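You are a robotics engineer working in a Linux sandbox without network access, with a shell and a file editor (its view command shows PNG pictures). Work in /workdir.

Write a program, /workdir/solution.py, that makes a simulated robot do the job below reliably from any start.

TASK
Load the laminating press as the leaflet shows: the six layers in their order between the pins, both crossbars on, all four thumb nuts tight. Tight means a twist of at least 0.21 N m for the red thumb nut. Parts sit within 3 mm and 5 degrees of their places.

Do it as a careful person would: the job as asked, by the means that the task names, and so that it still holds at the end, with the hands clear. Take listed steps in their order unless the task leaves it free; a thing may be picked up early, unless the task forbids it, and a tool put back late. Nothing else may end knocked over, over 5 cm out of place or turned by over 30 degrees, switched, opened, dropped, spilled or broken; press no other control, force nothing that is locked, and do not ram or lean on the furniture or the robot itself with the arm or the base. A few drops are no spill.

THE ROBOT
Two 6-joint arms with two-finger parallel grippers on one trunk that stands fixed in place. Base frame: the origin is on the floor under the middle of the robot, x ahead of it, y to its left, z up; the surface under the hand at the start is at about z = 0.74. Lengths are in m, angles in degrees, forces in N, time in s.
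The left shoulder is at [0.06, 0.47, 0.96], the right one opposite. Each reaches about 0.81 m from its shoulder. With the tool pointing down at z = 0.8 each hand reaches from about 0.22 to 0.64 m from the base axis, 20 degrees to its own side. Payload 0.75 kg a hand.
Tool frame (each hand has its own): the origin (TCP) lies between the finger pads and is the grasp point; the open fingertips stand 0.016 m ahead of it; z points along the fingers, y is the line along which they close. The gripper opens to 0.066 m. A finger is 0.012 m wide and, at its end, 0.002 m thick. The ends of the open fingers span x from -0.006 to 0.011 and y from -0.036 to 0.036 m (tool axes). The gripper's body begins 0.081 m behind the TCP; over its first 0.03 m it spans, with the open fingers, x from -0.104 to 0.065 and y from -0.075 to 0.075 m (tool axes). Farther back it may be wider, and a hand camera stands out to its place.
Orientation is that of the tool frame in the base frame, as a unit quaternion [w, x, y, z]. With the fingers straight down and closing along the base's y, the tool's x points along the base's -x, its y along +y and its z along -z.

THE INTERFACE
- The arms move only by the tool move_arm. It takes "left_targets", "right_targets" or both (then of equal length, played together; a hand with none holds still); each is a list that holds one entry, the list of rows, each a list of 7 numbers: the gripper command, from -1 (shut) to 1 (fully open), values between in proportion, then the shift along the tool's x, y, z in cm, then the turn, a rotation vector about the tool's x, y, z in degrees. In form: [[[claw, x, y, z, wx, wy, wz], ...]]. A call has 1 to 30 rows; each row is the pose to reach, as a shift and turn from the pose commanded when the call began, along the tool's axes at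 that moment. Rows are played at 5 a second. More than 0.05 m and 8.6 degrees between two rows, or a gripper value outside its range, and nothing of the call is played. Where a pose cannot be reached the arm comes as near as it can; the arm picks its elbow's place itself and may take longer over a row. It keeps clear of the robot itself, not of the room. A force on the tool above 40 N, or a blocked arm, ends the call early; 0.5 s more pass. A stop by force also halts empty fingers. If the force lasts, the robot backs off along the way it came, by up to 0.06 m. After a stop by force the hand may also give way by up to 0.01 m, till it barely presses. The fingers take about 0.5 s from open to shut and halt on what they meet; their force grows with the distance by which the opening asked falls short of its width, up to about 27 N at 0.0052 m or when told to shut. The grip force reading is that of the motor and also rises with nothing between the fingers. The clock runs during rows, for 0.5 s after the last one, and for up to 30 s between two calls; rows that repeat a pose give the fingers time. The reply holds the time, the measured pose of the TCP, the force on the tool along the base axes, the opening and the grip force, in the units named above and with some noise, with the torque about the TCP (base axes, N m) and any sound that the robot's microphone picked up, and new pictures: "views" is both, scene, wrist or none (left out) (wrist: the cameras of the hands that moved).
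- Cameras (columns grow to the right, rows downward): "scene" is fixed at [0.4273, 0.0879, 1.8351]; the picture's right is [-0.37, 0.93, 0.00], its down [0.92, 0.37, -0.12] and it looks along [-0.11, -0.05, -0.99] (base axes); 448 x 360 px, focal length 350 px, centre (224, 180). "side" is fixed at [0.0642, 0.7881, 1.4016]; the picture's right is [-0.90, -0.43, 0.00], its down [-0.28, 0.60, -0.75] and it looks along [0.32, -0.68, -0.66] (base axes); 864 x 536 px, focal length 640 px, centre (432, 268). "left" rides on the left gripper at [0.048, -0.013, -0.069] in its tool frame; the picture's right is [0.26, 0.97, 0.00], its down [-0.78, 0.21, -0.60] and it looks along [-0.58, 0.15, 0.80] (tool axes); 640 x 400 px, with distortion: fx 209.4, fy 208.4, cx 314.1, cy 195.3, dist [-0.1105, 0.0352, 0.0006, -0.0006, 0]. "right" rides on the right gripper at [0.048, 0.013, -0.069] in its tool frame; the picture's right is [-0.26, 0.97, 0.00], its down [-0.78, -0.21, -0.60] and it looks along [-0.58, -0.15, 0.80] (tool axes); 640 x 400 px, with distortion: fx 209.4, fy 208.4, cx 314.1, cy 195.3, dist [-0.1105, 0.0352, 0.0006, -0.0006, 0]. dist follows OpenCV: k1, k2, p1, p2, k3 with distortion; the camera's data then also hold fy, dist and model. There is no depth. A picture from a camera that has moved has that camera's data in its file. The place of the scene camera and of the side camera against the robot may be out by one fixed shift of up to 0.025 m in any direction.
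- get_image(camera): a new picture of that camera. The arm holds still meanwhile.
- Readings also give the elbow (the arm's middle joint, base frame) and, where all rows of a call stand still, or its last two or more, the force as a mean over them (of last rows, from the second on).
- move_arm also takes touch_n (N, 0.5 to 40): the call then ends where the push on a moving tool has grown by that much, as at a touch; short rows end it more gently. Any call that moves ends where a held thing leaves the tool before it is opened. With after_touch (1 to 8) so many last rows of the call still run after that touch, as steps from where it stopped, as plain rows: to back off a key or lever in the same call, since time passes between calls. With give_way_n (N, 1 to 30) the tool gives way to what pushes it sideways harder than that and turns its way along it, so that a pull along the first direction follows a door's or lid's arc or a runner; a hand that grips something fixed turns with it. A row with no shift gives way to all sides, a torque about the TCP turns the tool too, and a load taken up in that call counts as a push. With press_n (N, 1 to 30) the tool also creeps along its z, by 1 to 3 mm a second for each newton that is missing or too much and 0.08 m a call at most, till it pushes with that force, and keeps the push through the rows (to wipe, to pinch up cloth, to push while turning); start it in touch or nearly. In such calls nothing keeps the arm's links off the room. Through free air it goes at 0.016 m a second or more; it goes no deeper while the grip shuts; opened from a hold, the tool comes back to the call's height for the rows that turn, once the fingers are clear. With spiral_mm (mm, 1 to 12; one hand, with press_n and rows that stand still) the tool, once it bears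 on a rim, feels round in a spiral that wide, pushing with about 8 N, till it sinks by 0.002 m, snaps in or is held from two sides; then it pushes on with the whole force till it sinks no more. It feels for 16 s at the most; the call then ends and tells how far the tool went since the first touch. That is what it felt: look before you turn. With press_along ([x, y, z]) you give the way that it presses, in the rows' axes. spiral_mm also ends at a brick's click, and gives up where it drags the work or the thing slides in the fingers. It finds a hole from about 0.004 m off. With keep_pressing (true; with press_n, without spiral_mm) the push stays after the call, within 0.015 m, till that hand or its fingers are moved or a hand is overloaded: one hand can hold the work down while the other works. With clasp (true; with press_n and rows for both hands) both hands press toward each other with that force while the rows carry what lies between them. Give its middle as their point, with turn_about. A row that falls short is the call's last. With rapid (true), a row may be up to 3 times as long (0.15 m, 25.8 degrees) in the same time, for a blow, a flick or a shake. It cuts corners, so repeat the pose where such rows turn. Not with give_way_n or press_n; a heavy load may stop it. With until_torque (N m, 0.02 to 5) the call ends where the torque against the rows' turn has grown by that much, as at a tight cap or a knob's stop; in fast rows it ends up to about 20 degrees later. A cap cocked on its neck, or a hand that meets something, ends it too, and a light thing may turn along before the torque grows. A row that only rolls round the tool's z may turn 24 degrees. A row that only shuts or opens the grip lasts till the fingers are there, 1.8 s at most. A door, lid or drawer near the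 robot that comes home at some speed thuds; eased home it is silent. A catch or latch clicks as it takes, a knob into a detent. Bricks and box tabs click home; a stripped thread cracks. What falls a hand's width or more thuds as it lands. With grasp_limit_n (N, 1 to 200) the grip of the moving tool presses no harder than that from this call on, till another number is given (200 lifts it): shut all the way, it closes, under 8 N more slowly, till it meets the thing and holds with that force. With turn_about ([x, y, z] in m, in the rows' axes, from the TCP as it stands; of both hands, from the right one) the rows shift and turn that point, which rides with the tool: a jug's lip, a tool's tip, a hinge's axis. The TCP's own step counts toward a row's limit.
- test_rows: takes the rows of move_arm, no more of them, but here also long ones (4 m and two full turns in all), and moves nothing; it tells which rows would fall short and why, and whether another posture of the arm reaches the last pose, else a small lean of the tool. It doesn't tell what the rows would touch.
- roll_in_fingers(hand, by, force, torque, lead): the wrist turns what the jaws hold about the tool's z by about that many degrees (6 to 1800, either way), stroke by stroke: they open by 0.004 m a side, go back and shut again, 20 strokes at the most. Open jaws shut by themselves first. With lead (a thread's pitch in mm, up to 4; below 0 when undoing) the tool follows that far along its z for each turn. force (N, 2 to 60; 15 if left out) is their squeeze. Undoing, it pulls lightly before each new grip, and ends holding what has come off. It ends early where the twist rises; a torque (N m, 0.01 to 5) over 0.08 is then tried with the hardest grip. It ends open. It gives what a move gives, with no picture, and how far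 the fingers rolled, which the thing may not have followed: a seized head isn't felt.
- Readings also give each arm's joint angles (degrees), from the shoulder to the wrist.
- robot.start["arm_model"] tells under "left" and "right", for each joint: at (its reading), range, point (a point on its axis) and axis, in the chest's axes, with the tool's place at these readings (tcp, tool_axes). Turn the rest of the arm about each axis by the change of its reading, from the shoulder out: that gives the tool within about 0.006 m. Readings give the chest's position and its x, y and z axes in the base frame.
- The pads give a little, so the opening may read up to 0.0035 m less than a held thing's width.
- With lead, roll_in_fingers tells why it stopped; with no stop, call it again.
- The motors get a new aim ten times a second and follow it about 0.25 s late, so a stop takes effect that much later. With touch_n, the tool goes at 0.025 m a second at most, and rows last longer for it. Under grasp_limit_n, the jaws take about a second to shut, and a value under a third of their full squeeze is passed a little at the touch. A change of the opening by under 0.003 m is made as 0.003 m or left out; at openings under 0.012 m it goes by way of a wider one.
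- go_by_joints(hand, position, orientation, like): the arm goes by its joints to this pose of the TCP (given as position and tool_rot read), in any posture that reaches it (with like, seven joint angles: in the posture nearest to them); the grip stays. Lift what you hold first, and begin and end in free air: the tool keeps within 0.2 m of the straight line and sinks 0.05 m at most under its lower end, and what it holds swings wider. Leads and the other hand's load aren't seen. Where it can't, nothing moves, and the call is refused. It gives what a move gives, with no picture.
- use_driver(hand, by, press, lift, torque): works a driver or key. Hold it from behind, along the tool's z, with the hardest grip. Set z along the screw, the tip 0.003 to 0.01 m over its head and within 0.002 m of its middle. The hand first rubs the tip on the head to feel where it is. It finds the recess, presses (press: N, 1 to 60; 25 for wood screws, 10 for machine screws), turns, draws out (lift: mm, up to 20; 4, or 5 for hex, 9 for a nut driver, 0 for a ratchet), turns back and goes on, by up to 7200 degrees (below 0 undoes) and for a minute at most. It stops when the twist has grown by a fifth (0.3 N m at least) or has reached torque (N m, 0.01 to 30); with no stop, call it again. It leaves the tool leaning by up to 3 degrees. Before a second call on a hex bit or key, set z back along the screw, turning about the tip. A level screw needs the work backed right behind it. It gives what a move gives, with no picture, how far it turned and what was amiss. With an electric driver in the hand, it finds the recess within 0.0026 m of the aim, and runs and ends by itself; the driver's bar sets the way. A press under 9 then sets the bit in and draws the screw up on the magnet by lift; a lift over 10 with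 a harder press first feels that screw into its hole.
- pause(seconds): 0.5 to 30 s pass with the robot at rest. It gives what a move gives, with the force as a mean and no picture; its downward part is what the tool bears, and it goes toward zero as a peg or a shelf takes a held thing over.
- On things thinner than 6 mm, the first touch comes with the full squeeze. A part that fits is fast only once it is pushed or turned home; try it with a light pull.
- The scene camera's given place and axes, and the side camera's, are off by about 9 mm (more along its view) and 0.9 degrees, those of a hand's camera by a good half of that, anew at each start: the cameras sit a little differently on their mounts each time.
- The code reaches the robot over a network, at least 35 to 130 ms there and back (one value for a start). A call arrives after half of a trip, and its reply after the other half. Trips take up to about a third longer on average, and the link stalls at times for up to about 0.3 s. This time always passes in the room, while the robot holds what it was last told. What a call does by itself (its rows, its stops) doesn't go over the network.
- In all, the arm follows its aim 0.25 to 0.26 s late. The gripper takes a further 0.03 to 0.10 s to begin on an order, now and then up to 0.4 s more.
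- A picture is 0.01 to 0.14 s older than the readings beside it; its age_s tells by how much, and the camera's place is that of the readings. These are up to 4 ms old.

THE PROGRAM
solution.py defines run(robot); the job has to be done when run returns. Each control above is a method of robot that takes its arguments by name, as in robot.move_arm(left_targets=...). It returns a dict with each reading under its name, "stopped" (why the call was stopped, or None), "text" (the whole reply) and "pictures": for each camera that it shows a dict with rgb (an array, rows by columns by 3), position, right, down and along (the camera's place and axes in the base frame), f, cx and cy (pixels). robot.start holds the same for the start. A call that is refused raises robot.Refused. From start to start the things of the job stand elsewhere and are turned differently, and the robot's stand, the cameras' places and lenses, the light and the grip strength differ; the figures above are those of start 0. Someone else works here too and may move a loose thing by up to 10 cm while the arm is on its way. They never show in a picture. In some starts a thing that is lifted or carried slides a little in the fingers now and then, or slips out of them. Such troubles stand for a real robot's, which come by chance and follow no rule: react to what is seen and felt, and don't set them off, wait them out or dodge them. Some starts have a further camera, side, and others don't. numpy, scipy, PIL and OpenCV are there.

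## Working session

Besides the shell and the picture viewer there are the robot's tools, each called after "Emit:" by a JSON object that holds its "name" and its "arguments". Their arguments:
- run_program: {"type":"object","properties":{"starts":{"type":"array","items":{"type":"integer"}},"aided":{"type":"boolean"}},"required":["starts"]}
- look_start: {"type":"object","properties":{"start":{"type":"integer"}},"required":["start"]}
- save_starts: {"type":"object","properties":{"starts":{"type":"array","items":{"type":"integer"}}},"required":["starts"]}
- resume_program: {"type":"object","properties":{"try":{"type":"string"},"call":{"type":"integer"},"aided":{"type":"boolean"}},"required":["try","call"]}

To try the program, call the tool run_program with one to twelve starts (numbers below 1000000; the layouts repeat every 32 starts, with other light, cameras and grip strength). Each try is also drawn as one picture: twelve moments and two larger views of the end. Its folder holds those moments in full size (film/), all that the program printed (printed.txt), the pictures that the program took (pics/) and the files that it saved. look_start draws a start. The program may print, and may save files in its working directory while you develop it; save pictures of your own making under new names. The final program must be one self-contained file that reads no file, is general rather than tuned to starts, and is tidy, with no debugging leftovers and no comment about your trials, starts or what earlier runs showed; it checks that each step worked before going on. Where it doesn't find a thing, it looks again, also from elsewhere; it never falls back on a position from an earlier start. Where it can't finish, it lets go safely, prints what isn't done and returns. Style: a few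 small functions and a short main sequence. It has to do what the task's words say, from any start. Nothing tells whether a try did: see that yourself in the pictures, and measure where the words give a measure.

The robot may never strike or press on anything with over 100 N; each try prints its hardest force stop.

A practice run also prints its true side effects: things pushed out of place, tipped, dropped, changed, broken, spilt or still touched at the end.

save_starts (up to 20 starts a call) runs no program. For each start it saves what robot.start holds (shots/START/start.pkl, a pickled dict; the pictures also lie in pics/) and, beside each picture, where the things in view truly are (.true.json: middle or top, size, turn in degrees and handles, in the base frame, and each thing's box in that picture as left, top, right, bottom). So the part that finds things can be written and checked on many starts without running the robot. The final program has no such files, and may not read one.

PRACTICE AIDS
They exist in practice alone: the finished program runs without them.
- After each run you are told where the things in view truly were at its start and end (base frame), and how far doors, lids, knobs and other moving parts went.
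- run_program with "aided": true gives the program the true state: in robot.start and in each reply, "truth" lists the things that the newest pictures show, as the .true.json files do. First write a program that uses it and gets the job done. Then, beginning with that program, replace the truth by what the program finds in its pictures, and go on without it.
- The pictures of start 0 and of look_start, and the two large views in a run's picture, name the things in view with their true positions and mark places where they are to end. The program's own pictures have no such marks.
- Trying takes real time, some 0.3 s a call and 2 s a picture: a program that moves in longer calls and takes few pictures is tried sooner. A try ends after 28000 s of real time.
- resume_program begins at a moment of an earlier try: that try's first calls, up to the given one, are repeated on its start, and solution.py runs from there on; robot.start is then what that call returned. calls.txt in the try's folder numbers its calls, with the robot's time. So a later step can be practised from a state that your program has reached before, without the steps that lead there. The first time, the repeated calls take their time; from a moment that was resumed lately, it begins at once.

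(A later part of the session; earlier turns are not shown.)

Emit:
{"name": "run_program", "arguments": {"starts": [5003,5011,6016,6017,6018,6019,6021,6022,6023,6029,6039,6041], "aided": true}}

```text
start 5003: the program ran to its end; ended at 2261 s after 1028 calls; force stops 0; side effects: none; picture: runs/041_start5003/film.png
truly, at the start (base frame, m): press bed middle [0.437, 0.001, 0.8], turned -104.0 degrees; cork pad middle [0.472, 0.273, 0.756], turned -90.0 degrees; green backing strip middle [0.314, -0.301, 0.755], turned -100.0 degrees; plywood core middle [0.311, 0.358, 0.763], turned 101.0 degrees; white laminate strip middle [0.312, 0.273, 0.755], turned -90.0 degrees; cork pad middle [0.477, -0.329, 0.756], turned -100.0 degrees; black caul middle [0.309, -0.355, 0.765], turned -134.0 degrees; beech crossbar middle [0.603, 0.072, 0.749], turned -87.0 degrees; beech crossbar middle [0.597, -0.086, 0.749], turned -92.0 degrees; red thumb nut middle [0.615, 0.259, 0.749], turned -97.0 degrees; red thumb nut middle [0.615, 0.181, 0.749], turned -80.0 degrees; red thumb nut middle [0.594, -0.234, 0.749], turned -76.0 degrees; red thumb nut middle [0.593, -0.384, 0.749], turned 126.0 degrees; batten rest middle [0.392, 0.273, 0.747], turned -90.0 degrees; batten rest middle [0.398, -0.315, 0.747], turned -100.0 degrees
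truly, at the end (base frame, m): press bed middle [0.342, 0.005, 0.8], turned -106.0 degrees; cork pad middle [0.343, 0.005, 0.796], turned -106.0 degrees; green backing strip middle [0.343, 0.005, 0.776], turned -105.0 degrees; plywood core middle [0.343, 0.005, 0.784], turned 74.0 degrees; white laminate strip middle [0.343, 0.005, 0.793], turned -106.0 degrees; cork pad middle [0.342, 0.005, 0.772], turned -106.0 degrees; black caul middle [0.343, 0.006, 0.808], turned -106.0 degrees; beech crossbar middle [0.358, 0.058, 0.826], turned -16.0 degrees; beech crossbar middle [0.329, -0.048, 0.826], turned -16.0 degrees; red thumb nut middle [0.309, 0.071, 0.844], turned -2.0 degrees; red thumb nut middle [0.405, 0.045, 0.844], turned 69.0 degrees; red thumb nut middle [0.376, -0.061, 0.844], turned 137.0 degrees; red thumb nut middle [0.279, -0.035, 0.844], turned -42.0 degrees
The press is loaded and its four thumb nuts are tight.

start 5011: the program ran to its end; ended at 1859 s after 849 calls; force stops 0; side effects: none; picture: runs/041_start5011/film.png
truly, at the start (base frame, m): press bed middle [0.415, 0.041, 0.8], turned 84.0 degrees; cork pad middle [0.52, 0.393, 0.756], turned -81.0 degrees; green backing strip middle [0.362, -0.242, 0.755], turned -83.0 degrees; plywood core middle [0.395, 0.385, 0.763], turned -69.0 degrees; white laminate strip middle [0.362, 0.369, 0.755], turned -81.0 degrees; cork pad middle [0.526, -0.221, 0.756], turned -83.0 degrees; black caul middle [0.396, -0.318, 0.765], turned 125.0 degrees; beech crossbar middle [0.608, 0.088, 0.749], turned 165.0 degrees; beech crossbar middle [0.635, -0.058, 0.749], turned -71.0 degrees; red thumb nut middle [0.664, 0.326, 0.749], turned -109.0 degrees; red thumb nut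 middle [0.558, 0.191, 0.749], turned -105.0 degrees; red thumb nut middle [0.539, -0.071, 0.749], turned -99.0 degrees; red thumb nut middle [0.658, -0.208, 0.749], turned -57.0 degrees; batten rest middle [0.446, -0.231, 0.747], turned -83.0 degrees; batten rest middle [0.441, 0.381, 0.747], turned -81.0 degrees
truly, at the end (base frame, m): press bed middle [0.362, 0.011, 0.8], turned 84.0 degrees; cork pad middle [0.362, 0.011, 0.772], turned -95.0 degrees; green backing strip middle [0.362, 0.011, 0.776], turned -96.0 degrees; plywood core middle [0.362, 0.011, 0.784], turned -96.0 degrees; white laminate strip middle [0.362, 0.012, 0.793], turned -96.0 degrees; cork pad middle [0.362, 0.011, 0.796], turned -96.0 degrees; black caul middle [0.362, 0.011, 0.808], turned -96.0 degrees; beech crossbar middle [0.367, 0.065, 0.826], turned -6.0 degrees; beech crossbar middle [0.358, -0.043, 0.826], turned -5.0 degrees; red thumb nut middle [0.417, 0.061, 0.843], turned -149.0 degrees; red thumb nut middle [0.318, 0.071, 0.844], turned 27.0 degrees; red thumb nut middle [0.307, -0.039, 0.844], turned 100.0 degrees; red thumb nut middle [0.407, -0.048, 0.843], turned 28.0 degrees
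The press is loaded and its four thumb nuts are tight.

start 6016: the program ran to its end; ended at 2965 s after 1624 calls; force stops 0; side effects: pr bed is still touched; picture: runs/041_start6016/film.png
truly, at the start (base frame, m): press bed middle [0.347, 0.044, 0.8], turned 9.0 degrees; cork pad middle [0.428, 0.392, 0.756], turned -82.0 degrees; green backing strip middle [0.273, -0.25, 0.755], turned -104.0 degrees; plywood core middle [0.292, 0.344, 0.763], turned 150.0 degrees; white laminate strip middle [0.27, 0.37, 0.755], turned -82.0 degrees; cork pad middle [0.433, -0.29, 0.756], turned -104.0 degrees; black caul middle [0.285, -0.252, 0.765], turned 102.0 degrees; beech crossbar middle [0.528, 0.132, 0.749], turned -86.0 degrees; beech crossbar middle [0.538, -0.037, 0.749], turned -88.0 degrees; red thumb nut middle [0.595, 0.295, 0.749], turned 92.0 degrees; red thumb nut middle [0.494, 0.248, 0.749], turned 86.0 degrees; red thumb nut middle [0.451, -0.089, 0.749], turned -55.0 degrees; red thumb nut middle [0.561, -0.246, 0.749], turned -83.0 degrees; batten rest middle [0.355, -0.271, 0.747], turned -104.0 degrees; batten rest middle [0.349, 0.381, 0.747], turned -82.0 degrees; leaflet middle [0.671, 0.011, 0.873], turned -90.0 degrees
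truly, at the end (base frame, m): press bed middle [0.281, -0.047, 0.798], turned -9.0 degrees; cork pad middle [0.282, -0.047, 0.771], turned -9.0 degrees; green backing strip middle [0.282, -0.047, 0.774], turned 171.0 degrees; plywood core middle [0.281, -0.047, 0.783], turned 171.0 degrees; white laminate strip middle [0.282, -0.046, 0.791], turned -9.0 degrees; cork pad middle [0.281, -0.047, 0.795], turned 171.0 degrees; black caul middle [0.282, -0.047, 0.806], turned -9.0 degrees; beech crossbar middle [0.228, -0.039, 0.825], turned 81.0 degrees; beech crossbar middle [0.334, -0.054, 0.826], turned -99.0 degrees; red thumb nut middle [0.343, -0.006, 0.843], turned 56.0 degrees; red thumb nut middle [0.234, 0.011, 0.847], turned -32.0 degrees; red thumb nut middle [0.219, -0.088, 0.84], turned 87.0 degrees; red thumb nut middle [0.327, -0.105, 0.847], turned 122.0 degrees
Stopped: the right wrist was stopped. Not loaded: nothing. The thumb nuts are not all tight.

start 6017: the program ran to its end; ended at 2559 s after 1133 calls; force stops 0; side effects: none; picture: runs/041_start6017/film.png
truly, at the start (base frame, m): press bed middle [0.441, 0.056, 0.8], turned -178.0 degrees; cork pad middle [0.519, 0.265, 0.756], turned -105.0 degrees; green backing strip middle [0.361, -0.165, 0.755], turned -90.0 degrees; plywood core middle [0.47, 0.359, 0.76], turned -100.0 degrees; white laminate strip middle [0.364, 0.305, 0.755], turned -105.0 degrees; cork pad middle [0.526, -0.165, 0.756], turned -90.0 degrees; black caul middle [0.413, -0.161, 0.763], turned -90.0 degrees; beech crossbar middle [0.679, 0.166, 0.749], turned -87.0 degrees; beech crossbar middle [0.613, 0.15, 0.749], turned -93.0 degrees; red thumb nut middle [0.678, 0.363, 0.749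], turned -63.0 degrees; red thumb nut middle [0.608, 0.343, 0.749], turned -104.0 degrees; red thumb nut middle [0.615, -0.077, 0.749], turned 126.0 degrees; red thumb nut middle [0.529, -0.305, 0.749], turned 89.0 degrees; batten rest middle [0.441, 0.285, 0.747], turned -105.0 degrees; batten rest middle [0.446, -0.165, 0.747], turned -90.0 degrees
truly, at the end (base frame, m): press bed middle [0.386, -0.03, 0.8], turned -151.0 degrees; cork pad middle [0.385, -0.03, 0.772], turned 30.0 degrees; green backing strip middle [0.386, -0.03, 0.776], turned -151.0 degrees; plywood core middle [0.386, -0.03, 0.784], turned 30.0 degrees; white laminate strip middle [0.386, -0.03, 0.793], turned -151.0 degrees; cork pad middle [0.386, -0.03, 0.796], turned -150.0 degrees; black caul middle [0.386, -0.03, 0.808], turned -151.0 degrees; beech crossbar middle [0.338, -0.057, 0.826], turned -61.0 degrees; beech crossbar middle [0.434, -0.003, 0.826], turned -61.0 degrees; red thumb nut middle [0.313, -0.013, 0.844], turned -95.0 degrees; red thumb nut middle [0.409, 0.041, 0.844], turned -85.0 degrees; red thumb nut middle [0.458, -0.046, 0.843], turned -66.0 degrees; red thumb nut middle [0.362, -0.101, 0.843], turned -80.0 degrees
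The press is loaded and its four thumb nuts are tight.

start 6018: the program ran to its end; ended at 2255 s after 967 calls; force stops 0; side effects: none; picture: runs/041_start6018/film.png
truly, at the start (base frame, m): press bed middle [0.429, -0.03, 0.8], turned -82.0 degrees; cork pad middle [0.477, 0.235, 0.756], turned -90.0 degrees; green backing strip middle [0.327, -0.365, 0.755], turned -81.0 degrees; plywood core middle [0.315, 0.314, 0.763], turned -64.0 degrees; white laminate strip middle [0.317, 0.234, 0.755], turned -90.0 degrees; cork pad middle [0.49, -0.339, 0.756], turned -81.0 degrees; black caul middle [0.37, -0.327, 0.764], turned 74.0 degrees; beech crossbar middle [0.603, 0.034, 0.749], turned -105.0 degrees; beech crossbar middle [0.612, -0.121, 0.749], turned -108.0 degrees; red thumb nut middle [0.691, 0.283, 0.749], turned 111.0 degrees; red thumb nut middle [0.56, 0.288, 0.749], turned -54.0 degrees; red thumb nut middle [0.619, -0.243, 0.749], turned -119.0 degrees; red thumb nut middle [0.679, -0.25, 0.749], turned -100.0 degrees; batten rest middle [0.397, 0.234, 0.747], turned -90.0 degrees; batten rest middle [0.411, -0.352, 0.747], turned -81.0 degrees
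truly, at the end (base frame, m): press bed middle [0.326, -0.006, 0.8], turned -76.0 degrees; cork pad middle [0.326, -0.007, 0.796], turned -77.0 degrees; green backing strip middle [0.326, -0.006, 0.776], turned -77.0 degrees; plywood core middle [0.325, -0.006, 0.784], turned -77.0 degrees; white laminate strip middle [0.326, -0.007, 0.793], turned -76.0 degrees; cork pad middle [0.326, -0.006, 0.772], turned -76.0 degrees; black caul middle [0.326, -0.007, 0.808], turned 104.0 degrees; beech crossbar middle [0.314, 0.047, 0.826], turned -166.0 degrees; beech crossbar middle [0.338, -0.061, 0.826], turned 14.0 degrees; red thumb nut middle [0.361, 0.059, 0.844], turned 179.0 degrees; red thumb nut middle [0.264, 0.035, 0.843], turned 19.0 degrees; red thumb nut middle [0.29, -0.071, 0.844], turned -64.0 degrees; red thumb nut middle [0.387, -0.048, 0.844], turned 22.0 degrees
The press is loaded and its four thumb nuts are tight.

start 6019: the program ran to its end; ended at 1866 s after 840 calls; force stops 0; side effects: none; picture: runs/041_start6019/film.png
truly, at the start (base frame, m): press bed middle [0.465, 0.014, 0.8], turned -91.0 degrees; cork pad middle [0.469, 0.316, 0.756], turned -84.0 degrees; green backing strip middle [0.324, -0.252, 0.755], turned -90.0 degrees; plywood core middle [0.293, 0.368, 0.763], turned 113.0 degrees; white laminate strip middle [0.31, 0.299, 0.755], turned -84.0 degrees; cork pad middle [0.489, -0.254, 0.756], turned -90.0 degrees; black caul middle [0.371, -0.277, 0.764], turned -93.0 degrees; beech crossbar middle [0.621, 0.104, 0.749], turned -93.0 degrees; beech crossbar middle [0.593, -0.082, 0.749], turned -77.0 degrees; red thumb nut middle [0.64, 0.287, 0.749], turned -104.0 degrees; red thumb nut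 middle [0.578, 0.23, 0.749], turned -69.0 degrees; red thumb nut middle [0.574, -0.211, 0.749], turned 112.0 degrees; red thumb nut middle [0.6, -0.366, 0.749], turned 37.0 degrees; batten rest middle [0.39, 0.307, 0.747], turned -84.0 degrees; batten rest middle [0.409, -0.253, 0.747], turned -90.0 degrees
truly, at the end (base frame, m): press bed middle [0.35, 0.007, 0.8], turned -87.0 degrees; cork pad middle [0.35, 0.006, 0.772], turned -86.0 degrees; green backing strip middle [0.35, 0.006, 0.776], turned -87.0 degrees; plywood core middle [0.35, 0.007, 0.784], turned 93.0 degrees; white laminate strip middle [0.35, 0.006, 0.793], turned -87.0 degrees; cork pad middle [0.35, 0.006, 0.796], turned -87.0 degrees; black caul middle [0.351, 0.006, 0.808], turned -87.0 degrees; beech crossbar middle [0.347, 0.061, 0.826], turned -177.0 degrees; beech crossbar middle [0.353, -0.049, 0.826], turned 3.0 degrees; red thumb nut middle [0.397, 0.064, 0.844], turned -87.0 degrees; red thumb nut middle [0.297, 0.059, 0.843], turned -118.0 degrees; red thumb nut middle [0.403, -0.045, 0.844], turned 30.0 degrees; red thumb nut middle [0.303, -0.051, 0.843], turned 175.0 degrees
The press is loaded and its four thumb nuts are tight.

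start 6021: the program ran to its end; ended at 1996 s after 911 calls; force stops 0; side effects: none; picture: runs/041_start6021/film.png
truly, at the start (base frame, m): press bed middle [0.356, -0.015, 0.8], turned -89.0 degrees; cork pad middle [0.416, 0.304, 0.756], turned -91.0 degrees; green backing strip middle [0.271, -0.286, 0.755], turned -88.0 degrees; plywood core middle [0.33, 0.272, 0.761], turned 76.0 degrees; white laminate strip middle [0.257, 0.308, 0.755], turned -91.0 degrees; cork pad middle [0.436, -0.281, 0.756], turned -88.0 degrees; black caul middle [0.287, -0.36, 0.765], turned -112.0 degrees; beech crossbar middle [0.479, 0.089, 0.749], turned -83.0 degrees; beech crossbar middle [0.557, -0.083, 0.749], turned -82.0 degrees; red thumb nut middle [0.631, 0.316, 0.749], turned -123.0 degrees; red thumb nut middle [0.6, 0.124, 0.749], turned -84.0 degrees; red thumb nut middle [0.566, -0.191, 0.749], turned -113.0 degrees; red thumb nut middle [0.549, -0.384, 0.749], turned 129.0 degrees; batten rest middle [0.356, -0.284, 0.747], turned -88.0 degrees; batten rest middle [0.337, 0.306, 0.747], turned -91.0 degrees; leaflet middle [0.753, 0.023, 0.873], turned -90.0 degrees
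truly, at the end (base frame, m): press bed middle [0.349, -0.017, 0.8], turned -88.0 degrees; cork pad middle [0.349, -0.017, 0.772], turned -88.0 degrees; green backing strip middle [0.349, -0.017, 0.776], turned -88.0 degrees; plywood core middle [0.35, -0.017, 0.784], turned 92.0 degrees; white laminate strip middle [0.349, -0.017, 0.793], turned -89.0 degrees; cork pad middle [0.349, -0.018, 0.796], turned -89.0 degrees; black caul middle [0.349, -0.018, 0.808], turned -89.0 degrees; beech crossbar middle [0.349, 0.038, 0.826], turned 1.0 degrees; beech crossbar middle [0.351, -0.073, 0.826], turned 2.0 degrees; red thumb nut middle [0.298, 0.036, 0.843], turned -45.0 degrees; red thumb nut middle [0.398, 0.039, 0.844], turned 91.0 degrees; red thumb nut middle [0.401, -0.071, 0.844], turned -161.0 degrees; red thumb nut middle [0.301, -0.074, 0.843], turned -55.0 degrees
The press is loaded and its four thumb nuts are tight.

start 6022: the program ran to its end; ended at 2312 s after 1100 calls; force stops 0; side effects: none; picture: runs/041_start6022/film.png
truly, at the start (base frame, m): press bed middle [0.398, 0.039, 0.8], turned 174.0 degrees; cork pad middle [0.46, 0.269, 0.756], turned -91.0 degrees; green backing strip middle [0.314, -0.301, 0.755], turned -104.0 degrees; plywood core middle [0.321, 0.26, 0.763], turned 64.0 degrees; white laminate strip middle [0.3, 0.272, 0.755], turned -91.0 degrees; cork pad middle [0.475, -0.34, 0.756], turned -104.0 degrees; black caul middle [0.338, -0.343, 0.765], turned 93.0 degrees; beech crossbar middle [0.58, 0.098, 0.749], turned -95.0 degrees; beech crossbar middle [0.509, -0.135, 0.749], turned -89.0 degrees; red thumb nut middle [0.595, 0.328, 0.749], turned -97.0 degrees; red thumb nut middle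 [0.555, 0.255, 0.749], turned -11.0 degrees; red thumb nut middle [0.563, -0.148, 0.749], turned -171.0 degrees; red thumb nut middle [0.676, -0.259, 0.749], turned 73.0 degrees; batten rest middle [0.397, -0.321, 0.747], turned -104.0 degrees; batten rest middle [0.38, 0.271, 0.747], turned -91.0 degrees
truly, at the end (base frame, m): press bed middle [0.388, -0.011, 0.8], turned -174.0 degrees; cork pad middle [0.388, -0.011, 0.796], turned 6.0 degrees; green backing strip middle [0.389, -0.01, 0.776], turned -174.0 degrees; plywood core middle [0.389, -0.011, 0.784], turned -174.0 degrees; white laminate strip middle [0.388, -0.01, 0.793], turned 6.0 degrees; cork pad middle [0.388, -0.011, 0.772], turned -174.0 degrees; black caul middle [0.388, -0.011, 0.808], turned 6.0 degrees; beech crossbar middle [0.443, -0.004, 0.826], turned -84.0 degrees; beech crossbar middle [0.335, -0.016, 0.826], turned 96.0 degrees; red thumb nut middle [0.438, 0.045, 0.844], turned 47.0 degrees; red thumb nut middle [0.328, 0.033, 0.844], turned 97.0 degrees; red thumb nut middle [0.339, -0.066, 0.843], turned -9.0 degrees; red thumb nut middle [0.448, -0.055, 0.843], turned 62.0 degrees
The press is loaded and its four thumb nuts are tight.

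start 6023: the program ran to its end; ended at 2484 s after 1097 calls; force stops 0; side effects: none; picture: runs/041_start6023/film.png
truly, at the start (base frame, m): press bed middle [0.399, -0.076, 0.8], turned 177.0 degrees; cork pad middle [0.474, 0.305, 0.756], turned -95.0 degrees; green backing strip middle [0.303, -0.283, 0.755], turned -90.0 degrees; plywood core middle [0.278, 0.18, 0.757], turned 77.0 degrees; white laminate strip middle [0.315, 0.319, 0.761], turned -95.0 degrees; cork pad middle [0.468, -0.284, 0.756], turned -90.0 degrees; black caul middle [0.318, -0.285, 0.765], turned -135.0 degrees; beech crossbar middle [0.605, 0.027, 0.749], turned -81.0 degrees; beech crossbar middle [0.574, -0.146, 0.749], turned 94.0 degrees; red thumb nut middle [0.584, 0.265, 0.749], turned -142.0 degrees; red thumb nut middle [0.515, 0.16, 0.749], turned -90.0 degrees; red thumb nut middle [0.655, -0.217, 0.749], turned 72.0 degrees; red thumb nut middle [0.679, -0.308, 0.749], turned 167.0 degrees; batten rest middle [0.388, -0.284, 0.747], turned -90.0 degrees; batten rest middle [0.394, 0.312, 0.747], turned -95.0 degrees
truly, at the end (base frame, m): press bed middle [0.366, 0.003, 0.8], turned 178.0 degrees; cork pad middle [0.367, 0.003, 0.772], turned -2.0 degrees; green backing strip middle [0.367, 0.003, 0.776], turned 178.0 degrees; plywood core middle [0.366, 0.003, 0.784], turned 178.0 degrees; white laminate strip middle [0.367, 0.002, 0.793], turned -2.0 degrees; cork pad middle [0.366, 0.002, 0.796], turned 178.0 degrees; black caul middle [0.366, 0.002, 0.808], turned 178.0 degrees; beech crossbar middle [0.421, 0.002, 0.826], turned -93.0 degrees; beech crossbar middle [0.313, 0.005, 0.826], turned 88.0 degrees; red thumb nut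 middle [0.423, 0.051, 0.844], turned -143.0 degrees; red thumb nut middle [0.313, 0.055, 0.844], turned 40.0 degrees; red thumb nut middle [0.31, -0.045, 0.843], turned 68.0 degrees; red thumb nut middle [0.42, -0.049, 0.843], turned 54.0 degrees
The press is loaded and its four thumb nuts are tight.

start 6029: the program ran to its end; ended at 1892 s after 846 calls; force stops 0; side effects: none; picture: runs/041_start6029/film.png
truly, at the start (base frame, m): press bed middle [0.408, -0.024, 0.8], turned -95.0 degrees; cork pad middle [0.426, 0.256, 0.756], turned -91.0 degrees; green backing strip middle [0.269, -0.29, 0.755], turned -102.0 degrees; plywood core middle [0.244, -0.001, 0.747], turned 88.0 degrees; white laminate strip middle [0.266, 0.257, 0.755], turned -91.0 degrees; cork pad middle [0.43, -0.325, 0.756], turned -102.0 degrees; black caul middle [0.288, -0.326, 0.765], turned -106.0 degrees; beech crossbar middle [0.576, -0.016, 0.749], turned -91.0 degrees; beech crossbar middle [0.527, -0.123, 0.749], turned -93.0 degrees; red thumb nut middle [0.621, 0.26, 0.749], turned 95.0 degrees; red thumb nut middle [0.558, 0.162, 0.749], turned -102.0 degrees; red thumb nut middle [0.518, -0.25, 0.749], turned -86.0 degrees; red thumb nut middle [0.551, -0.342, 0.749], turned 108.0 degrees; batten rest middle [0.352, -0.308, 0.747], turned -102.0 degrees; batten rest middle [0.346, 0.256, 0.747], turned -91.0 degrees; leaflet middle [0.731, -0.093, 0.873], turned -84.0 degrees
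truly, at the end (base frame, m): press bed middle [0.317, -0.03, 0.8], turned -97.0 degrees; cork pad middle [0.316, -0.03, 0.796], turned -97.0 degrees; green backing strip middle [0.317, -0.03, 0.776], turned -97.0 degrees; plywood core middle [0.317, -0.03, 0.784], turned 83.0 degrees; white laminate strip middle [0.317, -0.03, 0.793], turned -97.0 degrees; cork pad middle [0.316, -0.03, 0.772], turned -97.0 degrees; black caul middle [0.317, -0.03, 0.808], turned -97.0 degrees; beech crossbar middle [0.323, 0.023, 0.826], turned 173.0 degrees; beech crossbar middle [0.31, -0.084, 0.826], turned -7.0 degrees; red thumb nut middle [0.373, 0.018, 0.844], turned 69.0 degrees; red thumb nut middle [0.274, 0.031, 0.844], turned -106.0 degrees; red thumb nut middle [0.359, -0.091, 0.844], turned 137.0 degrees; red thumb nut middle [0.26, -0.078, 0.844], turned -43.0 degrees
The press is loaded and its four thumb nuts are tight.

start 6039: the program ran to its end; ended at 1930 s after 851 calls; force stops 0; side effects: none; picture: runs/041_start6039/film.png
truly, at the start (base frame, m): press bed middle [0.423, 0.003, 0.8], turned -99.0 degrees; cork pad middle [0.475, 0.287, 0.756], turned -85.0 degrees; green backing strip middle [0.327, -0.278, 0.755], turned -104.0 degrees; plywood core middle [0.317, 0.303, 0.763], turned 52.0 degrees; white laminate strip middle [0.316, 0.273, 0.755], turned -85.0 degrees; cork pad middle [0.487, -0.318, 0.756], turned -104.0 degrees; black caul middle [0.341, -0.258, 0.765], turned -118.0 degrees; beech crossbar middle [0.584, 0.097, 0.749], turned -90.0 degrees; beech crossbar middle [0.576, -0.096, 0.749], turned -86.0 degrees; red thumb nut middle [0.558, 0.344, 0.749], turned -97.0 degrees; red thumb nut middle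 [0.578, 0.264, 0.749], turned -71.0 degrees; red thumb nut middle [0.596, -0.212, 0.749], turned -91.0 degrees; red thumb nut middle [0.655, -0.298, 0.749], turned -66.0 degrees; batten rest middle [0.395, 0.28, 0.747], turned -85.0 degrees; batten rest middle [0.409, -0.298, 0.747], turned -104.0 degrees
truly, at the end (base frame, m): press bed middle [0.359, 0.001, 0.8], turned -81.0 degrees; cork pad middle [0.359, 0.001, 0.772], turned -80.0 degrees; green backing strip middle [0.359, 0.001, 0.776], turned -80.0 degrees; plywood core middle [0.359, 0.001, 0.784], turned -80.0 degrees; white laminate strip middle [0.358, 0.001, 0.793], turned -81.0 degrees; cork pad middle [0.359, 0.001, 0.796], turned -81.0 degrees; black caul middle [0.359, 0.001, 0.808], turned -81.0 degrees; beech crossbar middle [0.349, 0.055, 0.826], turned -171.0 degrees; beech crossbar middle [0.368, -0.054, 0.826], turned -171.0 degrees; red thumb nut middle [0.399, 0.064, 0.844], turned -68.0 degrees; red thumb nut middle [0.3, 0.047, 0.843], turned -36.0 degrees; red thumb nut middle [0.318, -0.061, 0.843], turned 57.0 degrees; red thumb nut middle [0.417, -0.045, 0.844], turned 69.0 degrees
The press is loaded and its four thumb nuts are tight.

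start 6041: the program ran to its end; ended at 1959 s after 874 calls; force stops 0; side effects: none; picture: runs/041_start6041/film.png
truly, at the start (base frame, m): press bed middle [0.419, -0.091, 0.8], turned -94.0 degrees; cork pad middle [0.483, 0.204, 0.756], turned -93.0 degrees; green backing strip middle [0.317, -0.383, 0.755], turned -82.0 degrees; plywood core middle [0.293, 0.216, 0.763], turned -99.0 degrees; white laminate strip middle [0.323, 0.213, 0.755], turned -93.0 degrees; cork pad middle [0.481, -0.36, 0.756], turned -82.0 degrees; black caul middle [0.329, -0.342, 0.765], turned -40.0 degrees; beech crossbar middle [0.56, -0.029, 0.749], turned -93.0 degrees; beech crossbar middle [0.564, -0.19, 0.749], turned -101.0 degrees; red thumb nut middle [0.571, 0.182, 0.749], turned -79.0 degrees; red thumb nut middle [0.564, 0.124, 0.749], turned -154.0 degrees; red thumb nut middle [0.585, -0.297, 0.749], turned -110.0 degrees; red thumb nut middle [0.702, -0.327, 0.749], turned -141.0 degrees; batten rest middle [0.403, 0.208, 0.747], turned -93.0 degrees; batten rest middle [0.401, -0.371, 0.747], turned -82.0 degrees
truly, at the end (base frame, m): press bed middle [0.325, -0.039, 0.8], turned -91.0 degrees; cork pad middle [0.325, -0.039, 0.796], turned -91.0 degrees; green backing strip middle [0.326, -0.039, 0.776], turned -91.0 degrees; plywood core middle [0.326, -0.038, 0.784], turned -91.0 degrees; white laminate strip middle [0.326, -0.039, 0.793], turned -91.0 degrees; cork pad middle [0.325, -0.039, 0.772], turned -91.0 degrees; black caul middle [0.326, -0.038, 0.808], turned 89.0 degrees; beech crossbar middle [0.326, 0.017, 0.826], turned 179.0 degrees; beech crossbar middle [0.324, -0.092, 0.826], turned 179.0 degrees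; red thumb nut middle [0.276, 0.017, 0.844], turned 49.0 degrees; red thumb nut middle [0.376, 0.016, 0.844], turned -150.0 degrees; red thumb nut middle [0.274, -0.093, 0.844], turned 74.0 degrees; red thumb nut middle [0.374, -0.094, 0.844], turned 40.0 degrees
The press is loaded and its four thumb nuts are tight.
```

```bash
cd /workdir; grep -n "DRAGGED\|TROUBLE\|ASIDE\|SLIDE\|FALLEN" runs/041_start6016/trace.txt | cut -c1-220; ls runs/041_start6016/film
```

```text
53:101 v29: DRAGGED right [-0.015 -0.026 0.] <0.3289 0.0770 0.7701 y9.3 t0.2> <0.3127 0.0508 0.7705 y10.6 t0.0> 1.12
59:106 v31: ASIDE black caul right <0.3160 -0.4120 0.7580 y0.0 t0.0> 0 <0.0030 0.0000 0.0060 y180.0 t0.0>
155:297 v71: TROUBLE the crossbar is not where it was
176:338 v80: ASIDE thumb nut right <0.4960 -0.2480 0.7580 y0.0 t0.0> 0 <0.0021 0.0021 0.0060 y-135.0 t0.0>
181:373 v83: DRAGGED left [-0. -0.036 0.] <0.3126 0.0504 0.7703 y10.6 t0.0> <0.3027 0.0149 0.7705 y5.5 t0.0> 1.12
314:591 v136: TROUBLE the fingers missed a thumb nut
323:612 v140: TROUBLE a thumb nut is not on its stud
332:632 v144: TROUBLE a thumb nut is not on its stud
341:653 v148: TROUBLE a thumb nut is not on its stud
353:708 v153: TROUBLE a thumb nut is not on its stud
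362:809 v157: TROUBLE a thumb nut is not on its stud
390:1434 v168: TROUBLE the fingers missed a thumb nut
403:1480 v174: TROUBLE the fingers missed a thumb nut
408:1498 v177: TROUBLE the fingers missed a thumb nut
416:1520 v181: TROUBLE the press bed is not where it was
422:1538 v184: TROUBLE the right wrist was stopped
428:1558 v187: TROUBLE the right wrist was stopped
437:1582 v191: TROUBLE the right wrist was stopped
443:1599 v194: TROUBLE the right wrist was stopped
449:1618 v197: TROUBLE the right wrist was stopped
00_0s.png
01_119s.png
02_246s.png
03_482s.png
04_875s.png
05_1178s.png
06_1452s.png
07_1838s.png
08_2414s.png
09_2707s.png
10_2835s.png
11_2965s.png
```

View /workdir/runs/041_start6016/film.png

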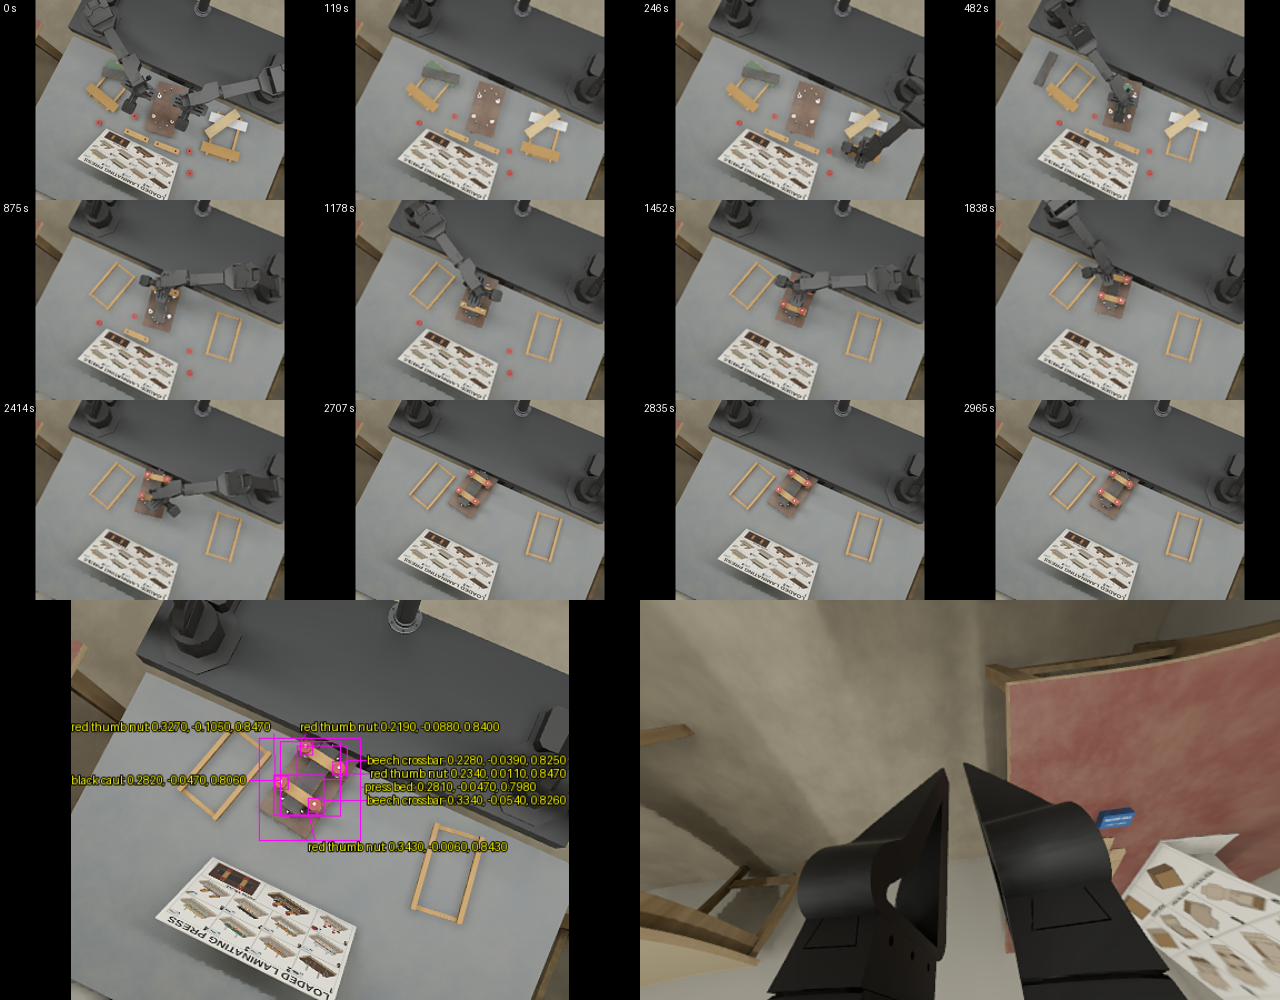

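```bash
cd /workdir && cat src/p4_bench.py src/p7_nuts.py src/p9_main.py
```

```text
# ---------------------------------------------------------------- the bench

MIDDLE, HALF, CELL = np.array([0.5, 0.0]), np.array([0.45, 0.75]), 0.002
REST_TOP, CARRY_HEIGHT = TABLE + 0.014, BED_TOP + STUD_TOP + 0.042


def cells(points):
    """Indices into the maps of the table."""
    index = np.rint((points[..., :2] - MIDDLE + HALF) / CELL).astype(int)
    return tuple(np.moveaxis(np.clip(index, 0, np.rint(2 * HALF / CELL).astype(int) - 1), -1, 0))


def height_map(things):
    heights = np.full(np.rint(2 * HALF / CELL).astype(int), TABLE - 0.008)
    for thing in things:
        points = apply(thing.pose, thing.surface)
        np.maximum.at(heights, cells(points), points[:, 2])
    return cv2.dilate(heights, np.ones((3, 3)))


def beside(thing, points, margin):
    """Which of the points lie over or under the thing or within a margin of that."""
    return (abs(apply(inv(thing.pose), points)[..., :2]) < thing.size[:2] / 2 + margin).all(-1)


def bare_table(view):
    """A map of where the picture shows the table itself."""
    points = floor_grid(MIDDLE, HALF, TABLE, CELL)
    return cv2.medianBlur(np.uint8((view.materials(points)["table"] > 0.3) & view.sees(points)), 5) > 0


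def find_leaflet(view):
    """The pose of the leaning sheet, from the near edge of the largest white patch."""
    points = floor_grid(MIDDLE, HALF, TABLE, CELL)
    white = np.uint8((view.materials(points)["white"] > 0.5) & view.sees(points))
    patches, _ = cv2.findContours(white, cv2.RETR_EXTERNAL, cv2.CHAIN_APPROX_SIMPLE)
    patch = max(patches, key=cv2.contourArea, default=np.int32([[0, 0]]))
    corners = cv2.approxPolyDP(cv2.convexHull(patch), 4, True)[:, 0, ::-1] * CELL + MIDDLE - HALF
    sides = [(a, b) for a, b in zip(corners, np.roll(corners, 1, 0)) if abs(a - b)[1] > 0.15]
    if not sides:
        raise Trouble("the leaflet is not in sight")
    left, right = sorted(min(sides, key=lambda side: sum(side)[0]), key=lambda corner: -corner[1])
    foot = shift(*(left + right) / 2, TABLE) @ turn(z=np.degrees(np.arctan2(*(right - left)[::-1])))
    return foot @ turn(x=63) @ shift(y=0.1485)


def seems_unmoved(view, part, others):
    if view.sees(apply(part.pose, part.face)).mean() < 0.8:
        return True
    pose, score = view.search(part, part.pose[:2, 3], (0.012, 0.012), part.pose[2, 3], 0.003, part.covers, others)
    return score > 0.3 and (part.round or abs(wrap(yaw_of(pose) - yaw_of(part.pose), 180)) < 8)


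class Bench:
    """The arms, and the things where they were seen last."""

    def __init__(self, robot, parts):
        self.robot, self.arms = robot, [Arm(robot, "left"), Arm(robot, "right")]
        self.bed, self.leaflet, self.parts = press_bed(), leaflet(), parts
        self.rails = Thing("rests", "tan", (0.01, 0.01, 0.01))
        self.rails.pose = np.eye(4)
        self.scene_pose = None
        self.bare = self.smooth = True  # maps of where the table is empty, and where only loose parts are on it
        self.outskirts = False  # a map of the empty table that the hands' cameras have seen

    def loose(self):
        return [part for part in self.parts if part.seat is None and part.pose is not None]

    def seated(self):
        return [part for part in self.parts if part.seat is not None]

    def topmost(self):
        """The seated parts that no layer covers."""
        top = max([0] + [part.seat[2, 3] for part in self.seated() if part.is_layer])
        return [part for part in self.seated() if part.seat[2, 3] >= top]

    def in_sight_but(self, part):
        return [other for other in (self.leaflet, *self.loose(), *self.topmost()) if other is not part]

    def all_but(self, *left_out):
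        things = [self.bed, self.leaflet, self.rails, *self.loose(), *self.seated()]
        return [thing for thing in things if thing not in left_out]

    def set_bed(self, pose):
        self.bed.pose = pose
        for part in self.seated():
            part.pose = pose @ part.seat

    def make_way(self, arm=None):
        """Parks every arm but that one."""
        for other in self.arms:
            if other is not arm:
                park(other)

    def survey(self):
        """Finds everything anew with the scene camera."""
        self.make_way()
        picture = self.robot.get_image(camera="scene")["pictures"]["scene"]
        view = View(picture, camera_pose(picture) if self.scene_pose is None else self.scene_pose)
        view.balance(MIDDLE)
        self.leaflet.pose = find_leaflet(view)
        view.blinds = [(self.leaflet.pose @ shift(z=0.02), self.leaflet.solids[0])]
        self.survey_bed(view)
        self.survey_parts(view)
        points = floor_grid(MIDDLE, HALF, TABLE, CELL)
        self.bare = np.where(view.sees(points), bare_table(view), self.outskirts)
        under_parts = view.sees(points) & ~view.sees(points, self.loose(), 0.012)
        smooth = np.where(beside(self.bed, points, 0.01), self.smooth, self.bare | under_parts)
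        self.smooth = cv2.morphologyEx(np.uint8(smooth), cv2.MORPH_CLOSE, np.ones((3, 3))) > 0

    def survey_parts(self, view):
        """Looks for each loose part where it was, and then everywhere for those that are not there."""
        found = self.topmost()
        for part in self.loose():
            if not part.fell and seems_unmoved(view, part, found):
                found.append(part)
        for part in self.parts:
            if part.seat is None and part not in found and not part.lost:
                height = (REST_TOP if part.is_layer else TABLE) + part.size[2]
                pose, score = view.search(part, MIDDLE, (0.3, 0.6), height, 0.003, part.covers, found)
                note('scene', part.name, pose, score)  #DBG
                if score > 0.03:
                    part.pose = pose
                    found.append(part)

    def survey_bed(self, view):
        guess, score = view.search(self.bed, MIDDLE - (0.08, 0), (0.2, 0.35), BED_TOP, 0.003,
                                   {part.colour for part in self.seated()})
        pose, share = view.fit(self.bed, guess, (0.02, 0.02, 0.02, 0.1, 0.1, 5), reaches=(4, 3, 2, 2))
        note('scene bed', pose, score, share)  #DBG
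        if score < 0.15 and share < 0.6:
            raise Trouble("the press bed is not in sight")
        if self.scene_pose is None:
            view.pose = self.scene_pose = shift(z=BED_TOP - pose[2, 3]) @ view.pose
        self.set_bed(facing(level(pose, BED_TOP), pose if self.bed.pose is None else self.bed.pose))

    def track_bed(self, view, *held):
        """Measures the bed in a hand's picture, searching for it if it has been moved."""
        expected, others = level(self.bed.pose, BED_TOP), [*self.seated(), *held]
        for reaches in ((6, 4, 3, 2, 2), (14, 10, 6, 4, 3, 2, 2)):
            self.set_bed(expected)
            pose, share = view.fit(self.bed, expected, (0.01, 0.01, 0.002, 0.4, 0.4, 3), others, reaches=reaches)
            note('  bed', gap(expected, pose) * MM, share)  #DBG
            if share > 0.55:
                return self.set_bed(pose)
            colours = {part.colour for part in others}
            guess, _ = view.search(self.bed, expected[:2, 3], (0.12, 0.12), BED_TOP, 0.003, colours)
            expected = facing(guess, expected)
        raise Trouble("the press bed is not where it was")


# ---------------------------------------------------------------- tightening

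BARS_TOP, PITCH, FREE_WAY, STROKE = 0.065, 0.00125, 2160, 320
TIGHT, FIRM = 0.36, 0.55  # readings in N m, the least and the aim; they include about 0.08 of the wrist's friction


def measure_nut(bench, arm, nut):
    """Finds the bed, and how far down its stud the nut has got."""
    view = arm.look()
    bench.track_bed(view)
    guesses = [nut.pose @ shift(z=z) for z in (-0.004, 0.004)]
    pose, share = view.fit(nut, nut.pose, (0.001, 0.001, 0.005, 0.3, 0.3, 0.01), guesses=guesses, reaches=(5, 3, 2, 2))
    note('  nut', gap(nut.pose, pose) * MM, share, nut.seat[2, 3], truth('nut', pose))  #DBG
    if share < 0.5:
        raise Trouble("a thumb nut is not on its stud")
    nut.seat = nut.seat @ shift(z=gap(nut.pose, pose)[2])
    nut.pose = pose


def centre_on_nut(bench, arm, nut):
    measure_nut(bench, arm, nut)
    height = bench.bed.pose[2, 3] + BARS_TOP + 0.007 + FINGER_END
    tool = upright(arm, *nut.pose[:2, 3], height, arm.sign * arm.joints[5])
    if norm((tool - arm.pose)[:3, 3] * (1, 1, 0.5)) > 0.0015:
        arm.move(tool, 0.03)
        arm.settle(tool, 0.001)
        arm.relax()


def stroke(arm, nut):
    """Turns the nut through one stroke, or till it is firm or the fingers slip. Gives how far it went slack."""
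    arm.roll(-STROKE / 2)
    arm.grip(0)
    if not holds(arm, nut.size[1]):
        raise Trouble("the fingers missed a thumb nut")
    gripped, angle, slack, nut.twist = arm.pose, 0, 0, 0
    seen = []  #DBG
    while angle < min(STROKE, slack + 40) and nut.twist < FIRM:
        step = min(STROKE - angle, max(4, (FREE_WAY - nut.turned) / 2))
        angle, nut.turned = angle + step, nut.turned + step
        nut.twist = max(nut.twist, arm.roll(angle - STROKE / 2))
        slack = angle if nut.twist < TIGHT else slack
        seen.append(round(100 * arm.reply[arm.side + '_ft_torque'][2]))  #DBG
        if norm((arm.pose - gripped)[:2, 3]) > 0.004:
            break
    note('  stroke', angle, slack, nut.twist, arm.opening, norm((arm.pose - gripped)[:2, 3]), seen)  #DBG
    arm.grip(nut.size[1] + 0.014)
    nut.seat = nut.seat @ shift(z=-PITCH * angle / 360)
    return slack


def screw_down(bench, nut):
    """Turns a nut till it is tight, but by little more than its free way, lest it tip the crossbar."""
    arm = nearest_arm(bench, nut.pose)
    bring_within_reach(bench, arm, nut.seat)
    bench.track_bed(look_down_on(bench, arm, bench.bed.pose))
    arm.grip(nut.size[1] + 0.014)
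    arm.move(upright(arm, *nut.pose[:2, 3], CARRY_HEIGHT))
    slack = 0
    for _ in range(FREE_WAY // STROKE + 1):
        centre_on_nut(bench, arm, nut)
        slack += stroke(arm, nut)
        if nut.twist >= TIGHT:
            break
    note('SCREWED', slack, nut.twist, nut.seat[2, 3])  #DBG
    rise(arm)
    return slack


def tighten(bench):
    """Goes round the nuts until none of them gives any more."""
    nuts = sorted((part for part in bench.parts if part.round), key=lambda nut: nut.pose[1, 3])
    for _ in range(5):
        if max([attempt(bench, screw_down, nut) for nut in nuts]) <= 30:
            break
    if any(nut.twist < TIGHT or nut.seat[2, 3] > BARS_TOP + nut.size[2] + 0.003 for nut in nuts):
        raise Trouble("a thumb nut is not tight on its crossbar")


def all_parts():
    cork = lambda: layer("cork pad", "tan", 0.005)
    return [cork(), layer("green backing strip", "green", 0.002), layer("plywood core", "plywood", 0.015),
            layer("white laminate strip", "white", 0.002), cork(), layer("black caul", "black", 0.018),
            crossbar(), crossbar(), thumb_nut(), thumb_nut(), thumb_nut(), thumb_nut()]


def steps(parts):
    """For each part in its order, its name and the seats on the bed that it may take."""
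    height = 0.0
    for part in parts:
        if part.is_layer:
            height += part.size[2]
            yield part.name, [shift(z=height)]
        elif part.round:
            yield part.name, [shift(x, y, STUD_TOP) for x, y in STUDS]
        else:
            yield part.name, [shift(x, 0, height + part.size[2]) @ turn(z=90) for x, _ in STUDS[::2]]


def learn_arm(bench, arm):
    """Calibrates an arm on the bed, which has to stay where it is meanwhile."""
    before = bench.bed.pose
    calibrate(arm, bench.bed)
    map_outskirts(bench, arm)
    bench.survey()
    if apart(before, bench.bed.pose) > 0.005:
        raise Trouble("the press bed has been moved")


def withdraw(bench):
    let_go(bench)
    bench.make_way()


def run(robot):
    bench = Bench(robot, all_parts())
    try:
        attempt(bench, Bench.survey)
        for arm in bench.arms:
            attempt(bench, learn_arm, arm)
        for name, seats in steps(bench.parts):
            attempt(bench, load_part, name, seats)
            save(bench)  #DBG
        tighten(bench)
        print("The press is loaded and its four thumb nuts are tight.")
    except (Trouble, robot.Refused) as trouble:
        left_over = ", ".join(part.name for part in bench.parts if part.seat is None) or "nothing"
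        print(f"Stopped: {trouble}. Not loaded: {left_over}. The thumb nuts are not all tight.")
    with contextlib.suppress(Trouble, robot.Refused):
        attempt(bench, withdraw)
```

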